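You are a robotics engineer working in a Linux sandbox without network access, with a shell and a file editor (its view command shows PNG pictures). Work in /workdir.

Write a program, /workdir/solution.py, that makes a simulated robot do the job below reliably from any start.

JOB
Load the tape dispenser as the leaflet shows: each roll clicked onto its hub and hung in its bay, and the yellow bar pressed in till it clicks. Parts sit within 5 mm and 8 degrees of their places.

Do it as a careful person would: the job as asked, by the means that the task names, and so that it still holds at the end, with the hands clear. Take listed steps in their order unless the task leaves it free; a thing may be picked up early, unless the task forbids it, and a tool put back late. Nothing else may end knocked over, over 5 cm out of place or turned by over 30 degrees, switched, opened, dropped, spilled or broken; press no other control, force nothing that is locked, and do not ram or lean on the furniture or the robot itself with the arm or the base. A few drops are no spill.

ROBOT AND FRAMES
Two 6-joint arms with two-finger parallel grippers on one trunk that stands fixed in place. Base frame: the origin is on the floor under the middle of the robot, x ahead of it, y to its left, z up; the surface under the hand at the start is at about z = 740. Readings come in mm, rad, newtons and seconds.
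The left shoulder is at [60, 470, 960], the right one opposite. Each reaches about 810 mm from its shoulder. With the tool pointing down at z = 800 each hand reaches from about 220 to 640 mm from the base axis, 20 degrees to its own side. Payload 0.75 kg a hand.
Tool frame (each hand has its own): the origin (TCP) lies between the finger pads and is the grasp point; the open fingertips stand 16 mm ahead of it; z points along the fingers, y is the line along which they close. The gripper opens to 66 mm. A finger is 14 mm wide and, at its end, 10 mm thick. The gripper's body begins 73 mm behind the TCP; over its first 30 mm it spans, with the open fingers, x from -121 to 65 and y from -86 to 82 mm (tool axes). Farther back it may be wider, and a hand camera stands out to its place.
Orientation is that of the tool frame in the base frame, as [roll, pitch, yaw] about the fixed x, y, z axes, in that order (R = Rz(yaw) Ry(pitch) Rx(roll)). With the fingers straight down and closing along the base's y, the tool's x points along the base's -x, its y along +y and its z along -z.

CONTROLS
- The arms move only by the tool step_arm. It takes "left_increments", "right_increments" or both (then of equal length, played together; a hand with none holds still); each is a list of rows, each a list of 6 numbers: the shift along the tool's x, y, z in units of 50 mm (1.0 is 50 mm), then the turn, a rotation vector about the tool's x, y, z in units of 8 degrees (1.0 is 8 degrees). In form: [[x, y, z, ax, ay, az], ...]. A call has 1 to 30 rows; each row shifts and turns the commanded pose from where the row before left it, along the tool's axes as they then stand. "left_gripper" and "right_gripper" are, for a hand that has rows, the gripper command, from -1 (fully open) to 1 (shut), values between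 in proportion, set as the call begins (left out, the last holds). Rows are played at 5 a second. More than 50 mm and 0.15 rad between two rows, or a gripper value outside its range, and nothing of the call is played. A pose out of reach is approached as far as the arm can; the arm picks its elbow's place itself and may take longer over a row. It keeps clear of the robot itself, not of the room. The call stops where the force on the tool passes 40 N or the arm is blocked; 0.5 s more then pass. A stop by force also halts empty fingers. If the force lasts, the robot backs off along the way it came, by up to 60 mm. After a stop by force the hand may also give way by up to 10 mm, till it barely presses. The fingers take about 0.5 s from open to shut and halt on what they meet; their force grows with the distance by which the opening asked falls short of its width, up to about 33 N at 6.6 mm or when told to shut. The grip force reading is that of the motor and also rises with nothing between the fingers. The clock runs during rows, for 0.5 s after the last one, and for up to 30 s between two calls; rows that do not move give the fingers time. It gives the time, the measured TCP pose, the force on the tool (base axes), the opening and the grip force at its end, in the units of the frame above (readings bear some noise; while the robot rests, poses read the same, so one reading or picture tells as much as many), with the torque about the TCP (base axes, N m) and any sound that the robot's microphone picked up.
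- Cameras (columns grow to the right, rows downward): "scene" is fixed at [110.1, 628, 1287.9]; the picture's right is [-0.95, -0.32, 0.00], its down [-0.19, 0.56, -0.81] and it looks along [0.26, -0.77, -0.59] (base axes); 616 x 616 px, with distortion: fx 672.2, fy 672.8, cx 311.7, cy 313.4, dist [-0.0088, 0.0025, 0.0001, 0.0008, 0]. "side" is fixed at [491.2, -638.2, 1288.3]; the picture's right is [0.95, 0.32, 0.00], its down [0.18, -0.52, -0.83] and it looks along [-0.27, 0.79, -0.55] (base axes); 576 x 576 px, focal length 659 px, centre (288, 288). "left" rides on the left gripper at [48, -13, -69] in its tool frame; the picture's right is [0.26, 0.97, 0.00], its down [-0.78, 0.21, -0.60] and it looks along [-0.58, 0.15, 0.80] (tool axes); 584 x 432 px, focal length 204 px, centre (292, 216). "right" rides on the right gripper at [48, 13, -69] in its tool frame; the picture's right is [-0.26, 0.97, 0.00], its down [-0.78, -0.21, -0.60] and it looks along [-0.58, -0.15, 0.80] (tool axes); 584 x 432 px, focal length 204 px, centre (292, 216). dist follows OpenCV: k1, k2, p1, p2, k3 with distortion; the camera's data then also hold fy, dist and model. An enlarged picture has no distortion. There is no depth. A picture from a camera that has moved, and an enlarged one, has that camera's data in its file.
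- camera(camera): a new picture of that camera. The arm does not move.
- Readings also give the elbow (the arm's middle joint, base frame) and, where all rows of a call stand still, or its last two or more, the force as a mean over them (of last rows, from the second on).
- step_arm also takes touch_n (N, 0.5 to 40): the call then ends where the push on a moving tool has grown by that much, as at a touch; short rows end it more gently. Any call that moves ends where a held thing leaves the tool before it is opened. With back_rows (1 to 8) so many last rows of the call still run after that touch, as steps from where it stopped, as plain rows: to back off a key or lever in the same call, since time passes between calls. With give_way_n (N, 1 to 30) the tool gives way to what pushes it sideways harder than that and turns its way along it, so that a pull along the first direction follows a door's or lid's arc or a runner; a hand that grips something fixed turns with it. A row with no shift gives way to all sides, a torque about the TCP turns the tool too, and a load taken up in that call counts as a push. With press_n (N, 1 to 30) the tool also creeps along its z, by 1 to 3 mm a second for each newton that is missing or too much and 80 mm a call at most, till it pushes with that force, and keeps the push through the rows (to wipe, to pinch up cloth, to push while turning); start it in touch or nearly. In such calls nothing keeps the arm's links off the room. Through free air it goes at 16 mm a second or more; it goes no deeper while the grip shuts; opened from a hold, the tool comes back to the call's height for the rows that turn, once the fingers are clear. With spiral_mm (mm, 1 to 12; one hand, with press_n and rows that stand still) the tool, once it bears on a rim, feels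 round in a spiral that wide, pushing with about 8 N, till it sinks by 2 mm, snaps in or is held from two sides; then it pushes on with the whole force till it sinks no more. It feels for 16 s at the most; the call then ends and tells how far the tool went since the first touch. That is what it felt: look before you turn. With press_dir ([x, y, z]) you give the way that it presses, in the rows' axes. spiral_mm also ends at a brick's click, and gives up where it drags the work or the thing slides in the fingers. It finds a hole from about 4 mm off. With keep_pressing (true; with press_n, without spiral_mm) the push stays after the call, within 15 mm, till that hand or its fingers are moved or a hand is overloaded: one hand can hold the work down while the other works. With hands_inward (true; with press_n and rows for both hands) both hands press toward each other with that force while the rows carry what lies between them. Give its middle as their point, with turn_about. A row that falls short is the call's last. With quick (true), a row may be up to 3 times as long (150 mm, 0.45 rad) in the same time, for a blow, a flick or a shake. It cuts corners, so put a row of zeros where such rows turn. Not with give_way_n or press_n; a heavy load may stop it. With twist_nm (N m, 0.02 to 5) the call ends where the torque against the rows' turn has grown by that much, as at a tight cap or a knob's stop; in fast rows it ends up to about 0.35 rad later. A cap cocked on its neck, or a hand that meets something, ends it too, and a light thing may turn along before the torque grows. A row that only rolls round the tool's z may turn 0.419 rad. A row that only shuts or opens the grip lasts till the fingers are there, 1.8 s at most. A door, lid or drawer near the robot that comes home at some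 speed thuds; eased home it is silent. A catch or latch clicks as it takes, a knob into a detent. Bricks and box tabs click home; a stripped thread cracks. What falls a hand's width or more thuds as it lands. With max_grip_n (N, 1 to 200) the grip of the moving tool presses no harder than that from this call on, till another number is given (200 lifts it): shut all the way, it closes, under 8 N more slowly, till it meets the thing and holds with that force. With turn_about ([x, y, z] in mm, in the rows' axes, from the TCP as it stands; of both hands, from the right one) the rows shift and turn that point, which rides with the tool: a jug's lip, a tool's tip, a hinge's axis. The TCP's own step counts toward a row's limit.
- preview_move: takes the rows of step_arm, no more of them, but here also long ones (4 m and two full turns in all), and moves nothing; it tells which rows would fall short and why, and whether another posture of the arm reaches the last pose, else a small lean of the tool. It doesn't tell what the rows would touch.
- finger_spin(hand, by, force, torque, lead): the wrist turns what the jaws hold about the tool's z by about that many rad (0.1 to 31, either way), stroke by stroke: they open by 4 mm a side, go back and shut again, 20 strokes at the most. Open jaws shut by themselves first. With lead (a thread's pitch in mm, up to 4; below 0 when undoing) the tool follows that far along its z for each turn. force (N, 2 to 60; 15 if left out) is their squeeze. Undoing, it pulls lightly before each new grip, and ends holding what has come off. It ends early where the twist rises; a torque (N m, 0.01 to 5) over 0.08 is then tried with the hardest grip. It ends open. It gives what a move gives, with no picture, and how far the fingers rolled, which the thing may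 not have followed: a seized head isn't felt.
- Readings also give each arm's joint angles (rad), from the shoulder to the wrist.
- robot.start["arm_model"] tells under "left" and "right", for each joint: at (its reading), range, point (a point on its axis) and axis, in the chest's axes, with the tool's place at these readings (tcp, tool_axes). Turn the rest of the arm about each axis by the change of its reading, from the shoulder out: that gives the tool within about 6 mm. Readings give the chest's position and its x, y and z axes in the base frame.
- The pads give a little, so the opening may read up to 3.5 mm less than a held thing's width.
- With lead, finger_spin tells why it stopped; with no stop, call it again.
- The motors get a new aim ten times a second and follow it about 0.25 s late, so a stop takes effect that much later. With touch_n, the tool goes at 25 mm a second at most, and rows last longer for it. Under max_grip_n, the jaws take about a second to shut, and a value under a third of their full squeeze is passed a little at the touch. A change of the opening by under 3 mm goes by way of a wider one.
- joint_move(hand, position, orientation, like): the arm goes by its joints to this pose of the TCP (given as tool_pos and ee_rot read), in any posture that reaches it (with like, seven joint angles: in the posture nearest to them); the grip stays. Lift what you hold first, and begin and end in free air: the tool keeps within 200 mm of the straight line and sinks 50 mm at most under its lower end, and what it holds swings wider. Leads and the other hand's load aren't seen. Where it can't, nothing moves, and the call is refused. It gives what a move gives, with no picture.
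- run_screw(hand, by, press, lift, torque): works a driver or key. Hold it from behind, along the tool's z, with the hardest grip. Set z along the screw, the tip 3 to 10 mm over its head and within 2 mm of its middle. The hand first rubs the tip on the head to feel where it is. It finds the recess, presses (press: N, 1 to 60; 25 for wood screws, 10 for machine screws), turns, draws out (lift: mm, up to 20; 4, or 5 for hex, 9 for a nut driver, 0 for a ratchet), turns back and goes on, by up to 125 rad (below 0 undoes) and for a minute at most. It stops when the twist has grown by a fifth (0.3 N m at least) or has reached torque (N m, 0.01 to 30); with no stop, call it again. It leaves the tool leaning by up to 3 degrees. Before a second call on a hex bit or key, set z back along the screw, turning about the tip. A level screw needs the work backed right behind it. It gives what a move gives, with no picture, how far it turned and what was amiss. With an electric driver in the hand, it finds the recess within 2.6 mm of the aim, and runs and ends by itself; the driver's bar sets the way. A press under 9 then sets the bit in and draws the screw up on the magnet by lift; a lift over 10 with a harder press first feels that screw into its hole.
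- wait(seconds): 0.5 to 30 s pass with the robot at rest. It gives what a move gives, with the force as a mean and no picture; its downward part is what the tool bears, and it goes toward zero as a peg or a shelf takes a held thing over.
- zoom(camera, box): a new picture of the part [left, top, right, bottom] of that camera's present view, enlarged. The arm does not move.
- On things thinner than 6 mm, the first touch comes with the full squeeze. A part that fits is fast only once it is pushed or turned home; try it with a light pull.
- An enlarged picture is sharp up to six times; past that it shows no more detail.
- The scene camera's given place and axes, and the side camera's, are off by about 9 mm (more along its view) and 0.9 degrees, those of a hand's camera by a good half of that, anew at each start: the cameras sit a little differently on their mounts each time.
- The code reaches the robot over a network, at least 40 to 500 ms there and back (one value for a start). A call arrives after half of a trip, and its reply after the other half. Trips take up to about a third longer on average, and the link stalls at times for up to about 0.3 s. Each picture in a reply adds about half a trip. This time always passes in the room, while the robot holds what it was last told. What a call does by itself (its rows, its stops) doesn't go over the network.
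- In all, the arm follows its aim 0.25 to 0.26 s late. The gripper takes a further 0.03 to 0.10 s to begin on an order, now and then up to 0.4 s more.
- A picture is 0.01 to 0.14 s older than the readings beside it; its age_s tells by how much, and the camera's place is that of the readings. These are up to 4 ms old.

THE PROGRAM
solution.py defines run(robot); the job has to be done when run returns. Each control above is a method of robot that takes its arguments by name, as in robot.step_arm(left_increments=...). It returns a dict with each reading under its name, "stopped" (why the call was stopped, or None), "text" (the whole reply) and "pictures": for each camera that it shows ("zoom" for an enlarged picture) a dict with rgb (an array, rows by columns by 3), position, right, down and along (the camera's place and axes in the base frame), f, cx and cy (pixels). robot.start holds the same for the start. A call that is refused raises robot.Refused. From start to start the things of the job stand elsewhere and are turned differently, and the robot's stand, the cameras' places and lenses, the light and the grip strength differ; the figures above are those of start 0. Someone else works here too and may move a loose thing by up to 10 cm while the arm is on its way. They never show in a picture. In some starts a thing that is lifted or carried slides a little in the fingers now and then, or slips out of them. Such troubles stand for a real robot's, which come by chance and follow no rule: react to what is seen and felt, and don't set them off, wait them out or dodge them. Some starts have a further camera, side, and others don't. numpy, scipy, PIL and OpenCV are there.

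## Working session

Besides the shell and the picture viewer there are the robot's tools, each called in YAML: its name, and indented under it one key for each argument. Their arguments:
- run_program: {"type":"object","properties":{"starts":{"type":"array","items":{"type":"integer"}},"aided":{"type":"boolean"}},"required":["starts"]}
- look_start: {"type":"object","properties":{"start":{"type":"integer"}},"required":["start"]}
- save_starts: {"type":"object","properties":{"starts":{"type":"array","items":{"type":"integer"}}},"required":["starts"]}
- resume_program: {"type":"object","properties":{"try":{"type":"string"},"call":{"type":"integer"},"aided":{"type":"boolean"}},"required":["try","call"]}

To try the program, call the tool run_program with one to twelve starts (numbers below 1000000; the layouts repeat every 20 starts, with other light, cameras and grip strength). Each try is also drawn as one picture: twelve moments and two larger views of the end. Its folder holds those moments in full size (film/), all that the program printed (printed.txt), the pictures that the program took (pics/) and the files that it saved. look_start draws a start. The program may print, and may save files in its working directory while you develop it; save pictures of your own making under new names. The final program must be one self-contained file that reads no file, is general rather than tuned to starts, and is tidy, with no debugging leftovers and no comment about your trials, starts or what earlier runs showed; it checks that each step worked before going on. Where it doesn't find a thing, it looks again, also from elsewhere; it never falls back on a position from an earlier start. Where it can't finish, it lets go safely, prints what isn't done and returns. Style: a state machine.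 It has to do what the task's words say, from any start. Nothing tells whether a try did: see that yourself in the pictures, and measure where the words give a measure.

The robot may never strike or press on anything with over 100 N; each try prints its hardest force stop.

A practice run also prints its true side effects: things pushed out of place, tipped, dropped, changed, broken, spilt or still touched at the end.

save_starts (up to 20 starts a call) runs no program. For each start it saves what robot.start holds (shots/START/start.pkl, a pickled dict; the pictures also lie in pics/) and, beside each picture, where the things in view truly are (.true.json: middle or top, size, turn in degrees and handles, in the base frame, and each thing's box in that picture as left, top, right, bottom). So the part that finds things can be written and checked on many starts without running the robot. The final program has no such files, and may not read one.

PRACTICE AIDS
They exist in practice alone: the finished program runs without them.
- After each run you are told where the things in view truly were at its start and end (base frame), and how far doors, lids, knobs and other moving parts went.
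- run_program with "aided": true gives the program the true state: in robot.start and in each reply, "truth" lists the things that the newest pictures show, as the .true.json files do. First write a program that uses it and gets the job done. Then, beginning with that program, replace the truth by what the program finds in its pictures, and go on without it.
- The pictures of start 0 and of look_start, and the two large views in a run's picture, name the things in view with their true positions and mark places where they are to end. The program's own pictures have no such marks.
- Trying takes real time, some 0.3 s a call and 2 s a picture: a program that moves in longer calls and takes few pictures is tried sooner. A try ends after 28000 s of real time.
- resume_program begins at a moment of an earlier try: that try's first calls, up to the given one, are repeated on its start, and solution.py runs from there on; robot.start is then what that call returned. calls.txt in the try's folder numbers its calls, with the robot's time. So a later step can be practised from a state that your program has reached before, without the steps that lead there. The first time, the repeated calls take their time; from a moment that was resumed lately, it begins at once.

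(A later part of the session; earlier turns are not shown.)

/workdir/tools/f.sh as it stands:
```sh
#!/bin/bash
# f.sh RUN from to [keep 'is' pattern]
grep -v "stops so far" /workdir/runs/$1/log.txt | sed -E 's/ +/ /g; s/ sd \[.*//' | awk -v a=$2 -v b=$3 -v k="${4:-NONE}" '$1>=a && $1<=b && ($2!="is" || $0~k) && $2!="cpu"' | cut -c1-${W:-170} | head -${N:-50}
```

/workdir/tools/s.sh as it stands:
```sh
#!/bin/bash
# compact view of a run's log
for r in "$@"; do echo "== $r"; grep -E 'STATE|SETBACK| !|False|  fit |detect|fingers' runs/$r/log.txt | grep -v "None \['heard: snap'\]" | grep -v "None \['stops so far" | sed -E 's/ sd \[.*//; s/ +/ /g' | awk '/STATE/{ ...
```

run_program:
  starts: [17,15,3]
  aided: true

```text
start 17: the program ran to its end; ended at 805 s after 403 calls; force stops 0; side effects: none; picture: runs/022_start17/film.png
truly, at the start (base frame, mm): tape dispenser middle [424.0, 110.0, 785.0], turned -90.0 degrees; narrow hub middle [515.0, 250.0, 793.0], turned -90.0 degrees; wide hub middle [515.0, -30.0, 799.0], turned -90.0 degrees; double-sided tape roll middle [382.0, 269.0, 752.0], turned 37.0 degrees; kraft tape roll middle [382.0, -51.0, 758.0], turned -144.0 degrees; tape rest bar middle [544.0, 120.0, 753.0], turned -83.0 degrees; kraft snack box lid lip middle [345.0, -222.0, 744.0], turned to 12.0 degrees (shut 90.0, open 0.0); kraft snack box left lid corner flap middle [254.0, -222.0, 743.0], turned to -0.0 degrees (shut 90.0, open 0.0); kraft snack box right lid corner flap middle [436.0, -222.0, 743.0], turned to -0.0 degrees (shut 90.0, open 0.0); kraft snack box left lid tongue middle [253.0, -258.0, 744.0], turned to -0.0 degrees (shut 36.0, open 0.0); kraft snack box right lid tongue middle [437.0,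 -258.0, 744.0], turned to -0.0 degrees (shut 36.0, open 0.0); kraft snack box lid middle [345.0, -295.0, 740.0], turned to -0.0 degrees (shut 90.0, open 0.0); kraft snack box left lid skirt middle [256.0, -296.0, 743.0], turned to 12.0 degrees (shut 90.0, open 0.0); kraft snack box right lid skirt middle [434.0, -296.0, 743.0], turned to 12.0 degrees (shut 90.0, open 0.0); strawberry drink middle [362.0, 379.0, 782.0], turned -20.0 degrees; mango drink middle [432.0, 379.0, 782.0], turned -20.0 degrees
truly, at the end (base frame, mm): tape dispenser middle [424.0, 110.0, 785.0], turned -90.0 degrees; narrow hub middle [442.0, 145.0, 812.0], turned -180.0 degrees; wide hub middle [442.0, 78.0, 812.0], turned 0.0 degrees; double-sided tape roll middle [442.0, 144.0, 812.0], turned 0.0 degrees; kraft tape roll middle [442.0, 79.0, 812.0], turned 0.0 degrees; tape rest bar middle [360.0, 110.0, 807.0], turned -90.0 degrees; strawberry drink middle [362.0, 379.0, 782.0], turned -20.0 degrees; mango drink middle [362.0, 447.0, 782.0], turned -90.0 degrees; mango drink middle [432.0, 379.0, 782.0], turned -20.0 degrees; strawberry drink middle [432.0, 447.0, 782.0], turned -55.0 degrees; strawberry drink middle [362.0, 515.0, 782.0], turned -90.0 degrees; kraft snack box back wall middle [345.0, -386.0, 740.0], turned to -0.0 degrees (shut 90.0, open 0.0); mango drink middle [432.0, 515.0, 782.0], turned -55.0 degrees; kraft snack box middle [345.0, -475.0, 740.0], turned 0.0 degrees; kraft snack box left back corner flap middle [261.0, -390.0, 740.0], turned to 0.0 degrees (shut 90.0, open 0.0); kraft snack box left back tongue middle [229.0, -436.0, 750.0], turned to -0.0 degrees (shut 65.0, open 0.0)
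truly, parts that move: kraft snack box lid lip turns from 90 (shut) to 0 (open) degrees: 12 at the start, 12 to 12 on the way, 12 at the end; kraft snack box left lid corner flap turns from 90 (shut) to 0 (open) degrees: -0 at the start, -0 to -0 on the way, -0 at the end; kraft snack box right lid corner flap turns from 90 (shut) to 0 (open) degrees: -0 at the start, -0 to -0 on the way, -0 at the end; kraft snack box left lid tongue turns from 36 (shut) to 0 (open) degrees: -0 at the start, -0 to -0 on the way, -0 at the end; kraft snack box right lid tongue turns from 36 (shut) to 0 (open) degrees: -0 at the start, -0 to -0 on the way, -0 at the end; kraft snack box lid turns from 90 (shut) to 0 (open) degrees: -0 at the start, -0 to -0 on the way, -0 at the end; kraft snack box left lid skirt turns from 90 (shut) to 0 (open) degrees: 12 at the start, 12 to 12 on the way, 12 at the end; kraft snack box right lid skirt turns from 90 (shut) to 0 (open) degrees: 12 at the start, 12 to 12 on the way, 12 at the end
Setback: the right arm was stopped: stopped (right hand): the held thing left the tool; the commanded pose is now the measured one.
The dispenser is loaded.

start 15: the program ran to its end; ended at 1188 s after 518 calls; force stops 0; side effects: none; picture: runs/022_start15/film.png
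truly, at the start (base frame, mm): tape dispenser middle [494.0, 172.0, 785.0], turned -93.0 degrees; narrow hub middle [565.0, 300.0, 793.0], turned -90.0 degrees; wide hub middle [565.0, 20.0, 799.0], turned -90.0 degrees; double-sided tape roll middle [423.0, 333.0, 752.0], turned -89.0 degrees; kraft tape roll middle [440.0, -15.0, 758.0], turned -164.0 degrees; tape rest bar middle [602.0, 160.0, 753.0], turned -90.0 degrees; kraft snack box left lid corner flap middle [304.0, -172.0, 743.0], turned to -0.0 degrees (shut 90.0, open 0.0); kraft snack box lid lip middle [395.0, -172.0, 744.0], turned to 12.0 degrees (shut 90.0, open 0.0); kraft snack box left lid tongue middle [303.0, -208.0, 744.0], turned to -0.0 degrees (shut 36.0, open 0.0); kraft snack box left lid skirt middle [306.0, -245.0, 743.0], turned to 12.0 degrees (shut 90.0, open 0.0); kraft snack box lid middle [395.0, -245.0, 740.0], turned to -0.0 degrees (shut 90.0, open 0.0); kraft snack box right lid corner flap middle [486.0, -172.0, 743.0], turned to -0.0 degrees (shut 90.0, open 0.0); kraft snack box right lid tongue middle [487.0, -208.0, 744.0], turned to -0.0 degrees (shut 36.0, open 0.0); kraft snack box right lid skirt middle [485.0, -245.0, 743.0], turned to 12.0 degrees (shut 90.0, open 0.0); kraft snack box left back corner flap middle [311.0, -340.0, 740.0], turned to 0.0 degrees (shut 90.0, open 0.0); kraft snack box back wall middle [395.0, -336.0, 740.0], turned to -0.0 degrees (shut 90.0, open 0.0)
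truly, at the end (base frame, mm): tape dispenser middle [494.0, 172.0, 785.0], turned -93.0 degrees; narrow hub middle [513.0, 207.0, 812.0], turned 177.0 degrees; wide hub middle [510.0, 140.0, 812.0], turned -3.0 degrees; double-sided tape roll middle [513.0, 206.0, 812.0], turned 177.0 degrees; kraft tape roll middle [510.0, 141.0, 812.0], turned -3.0 degrees; tape rest bar middle [430.0, 175.0, 807.0], turned 87.0 degrees; strawberry drink middle [412.0, 429.0, 782.0], turned -20.0 degrees; mango drink middle [412.0, 497.0, 782.0], turned -90.0 degrees; kraft snack box left back tongue middle [280.0, -386.0, 750.0], turned to -0.0 degrees (shut 65.0, open 0.0); kraft snack box left wall middle [297.0, -425.0, 747.0], turned to 12.0 degrees (shut 90.0, open 0.0); mango drink middle [482.0, 429.0, 782.0], turned -20.0 degrees; kraft snack box left front tongue middle [280.0, -464.0, 750.0], turned to -0.0 degrees (shut 65.0, open 0.0); kraft snack box middle [395.0, -425.0, 740.0], turned 0.0 degrees; kraft snack box left back corner flap middle [311.0, -340.0, 740.0], turned to 0.0 degrees (shut 90.0, open 0.0); kraft snack box back wall middle [395.0, -336.0, 740.0], turned to -0.0 degrees (shut 90.0, open 0.0); strawberry drink middle [482.0, 497.0, 782.0], turned -55.0 degrees
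truly, parts that move: kraft snack box left lid corner flap turns from 90 (shut) to 0 (open) degrees: -0 at the start, -0 to -0 on the way, -0 at the end; kraft snack box lid lip turns from 90 (shut) to 0 (open) degrees: 12 at the start, 12 to 12 on the way, 12 at the end; kraft snack box left lid tongue turns from 36 (shut) to 0 (open) degrees: -0 at the start, -0 to -0 on the way, -0 at the end; kraft snack box left lid skirt turns from 90 (shut) to 0 (open) degrees: 12 at the start, 12 to 12 on the way, 12 at the end; kraft snack box lid turns from 90 (shut) to 0 (open) degrees: -0 at the start, -0 to -0 on the way, -0 at the end; kraft snack box right lid corner flap turns from 90 (shut) to 0 (open) degrees: -0 at the start, -0 to -0 on the way, -0 at the end; kraft snack box right lid tongue turns from 36 (shut) to 0 (open) degrees: -0 at the start, -0 to -0 on the way, -0 at the end; kraft snack box right lid skirt turns from 90 (shut) to 0 (open) degrees: 12 at the start, 12 to 12 on the way, 12 at the end
Setback: the white reel slipped from the left hand.
Setback: the kraft roll is not between the fingers.
Setback: the kraft reel has caught on an edge.
The dispenser is loaded.

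start 3: the program ran to its end; ended at 626 s after 340 calls; force stops 0; side effects: none; picture: runs/022_start3/film.png
truly, at the start (base frame, mm): tape dispenser middle [323.0, 69.0, 785.0], turned -178.0 degrees; narrow hub middle [465.0, 200.0, 793.0], turned -90.0 degrees; wide hub middle [465.0, -80.0, 799.0], turned -90.0 degrees; double-sided tape roll middle [334.0, 225.0, 752.0], turned -90.0 degrees; kraft tape roll middle [351.0, -87.0, 758.0], turned -89.0 degrees; tape rest bar middle [455.0, 50.0, 753.0], turned -75.0 degrees; kraft snack box lid lip middle [295.0, -272.0, 744.0], turned to 12.0 degrees (shut 90.0, open 0.0); kraft snack box left lid corner flap middle [204.0, -272.0, 743.0], turned to -0.0 degrees (shut 90.0, open 0.0); kraft snack box right lid corner flap middle [386.0, -272.0, 743.0], turned to -0.0 degrees (shut 90.0, open 0.0); kraft snack box left lid tongue middle [203.0, -308.0, 744.0], turned to -0.0 degrees (shut 36.0, open 0.0); strawberry drink middle [312.0, 329.0, 782.0], turned -20.0 degrees; kraft snack box right lid tongue middle [387.0, -308.0, 744.0], turned to -0.0 degrees (shut 36.0, open 0.0); mango drink middle [382.0, 329.0, 782.0], turned -20.0 degrees; kraft snack box lid middle [295.0, -345.0, 740.0], turned to -0.0 degrees (shut 90.0, open 0.0); kraft snack box left lid skirt middle [206.0, -346.0, 743.0], turned to 12.0 degrees (shut 90.0, open 0.0); kraft snack box right lid skirt middle [384.0, -346.0, 743.0], turned to 12.0 degrees (shut 90.0, open 0.0)
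truly, at the end (base frame, mm): tape dispenser middle [323.0, 69.0, 785.0], turned -178.0 degrees; narrow hub middle [361.0, 52.0, 812.0], turned -88.0 degrees; wide hub middle [295.0, 50.0, 812.0], turned -88.0 degrees; double-sided tape roll middle [360.0, 52.0, 812.0], turned 92.0 degrees; kraft tape roll middle [296.0, 50.0, 812.0], turned -88.0 degrees; tape rest bar middle [321.0, 133.0, 807.0], turned -178.0 degrees; mango drink middle [312.0, 397.0, 782.0], turned -90.0 degrees; strawberry drink middle [382.0, 397.0, 782.0], turned -55.0 degrees; strawberry drink middle [312.0, 465.0, 782.0], turned -90.0 degrees; strawberry drink middle [312.0, 329.0, 782.0], turned -20.0 degrees; mango drink middle [382.0, 465.0, 782.0], turned -55.0 degrees; mango drink middle [382.0, 329.0, 782.0], turned -20.0 degrees; mango drink middle [452.0, 397.0, 782.0], turned 15.0 degrees; strawberry drink middle [452.0, 465.0, 782.0], turned 15.0 degrees; kraft snack box right lid skirt middle [384.0, -346.0, 743.0], turned to 12.0 degrees (shut 90.0, open 0.0); kraft snack box right back corner flap middle [379.0, -440.0, 740.0], turned to 0.0 degrees (shut 90.0, open 0.0)
truly, parts that move: kraft snack box lid lip turns from 90 (shut) to 0 (open) degrees: 12 at the start, 12 to 12 on the way, 12 at the end; kraft snack box left lid corner flap turns from 90 (shut) to 0 (open) degrees: -0 at the start, -0 to -0 on the way, -0 at the end; kraft snack box right lid corner flap turns from 90 (shut) to 0 (open) degrees: -0 at the start, -0 to -0 on the way, -0 at the end; kraft snack box left lid tongue turns from 36 (shut) to 0 (open) degrees: -0 at the start, -0 to -0 on the way, -0 at the end; kraft snack box right lid tongue turns from 36 (shut) to 0 (open) degrees: -0 at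 the start, -0 to -0 on the way, -0 at the end; kraft snack box lid turns from 90 (shut) to 0 (open) degrees: -0 at the start, -0 to -0 on the way, -0 at the end; kraft snack box left lid skirt turns from 90 (shut) to 0 (open) degrees: 12 at the start, 12 to 12 on the way, 12 at the end; kraft snack box right lid skirt turns from 90 (shut) to 0 (open) degrees: 12 at the start, 12 to 12 on the way, 12 at the end
The dispenser is loaded.
```

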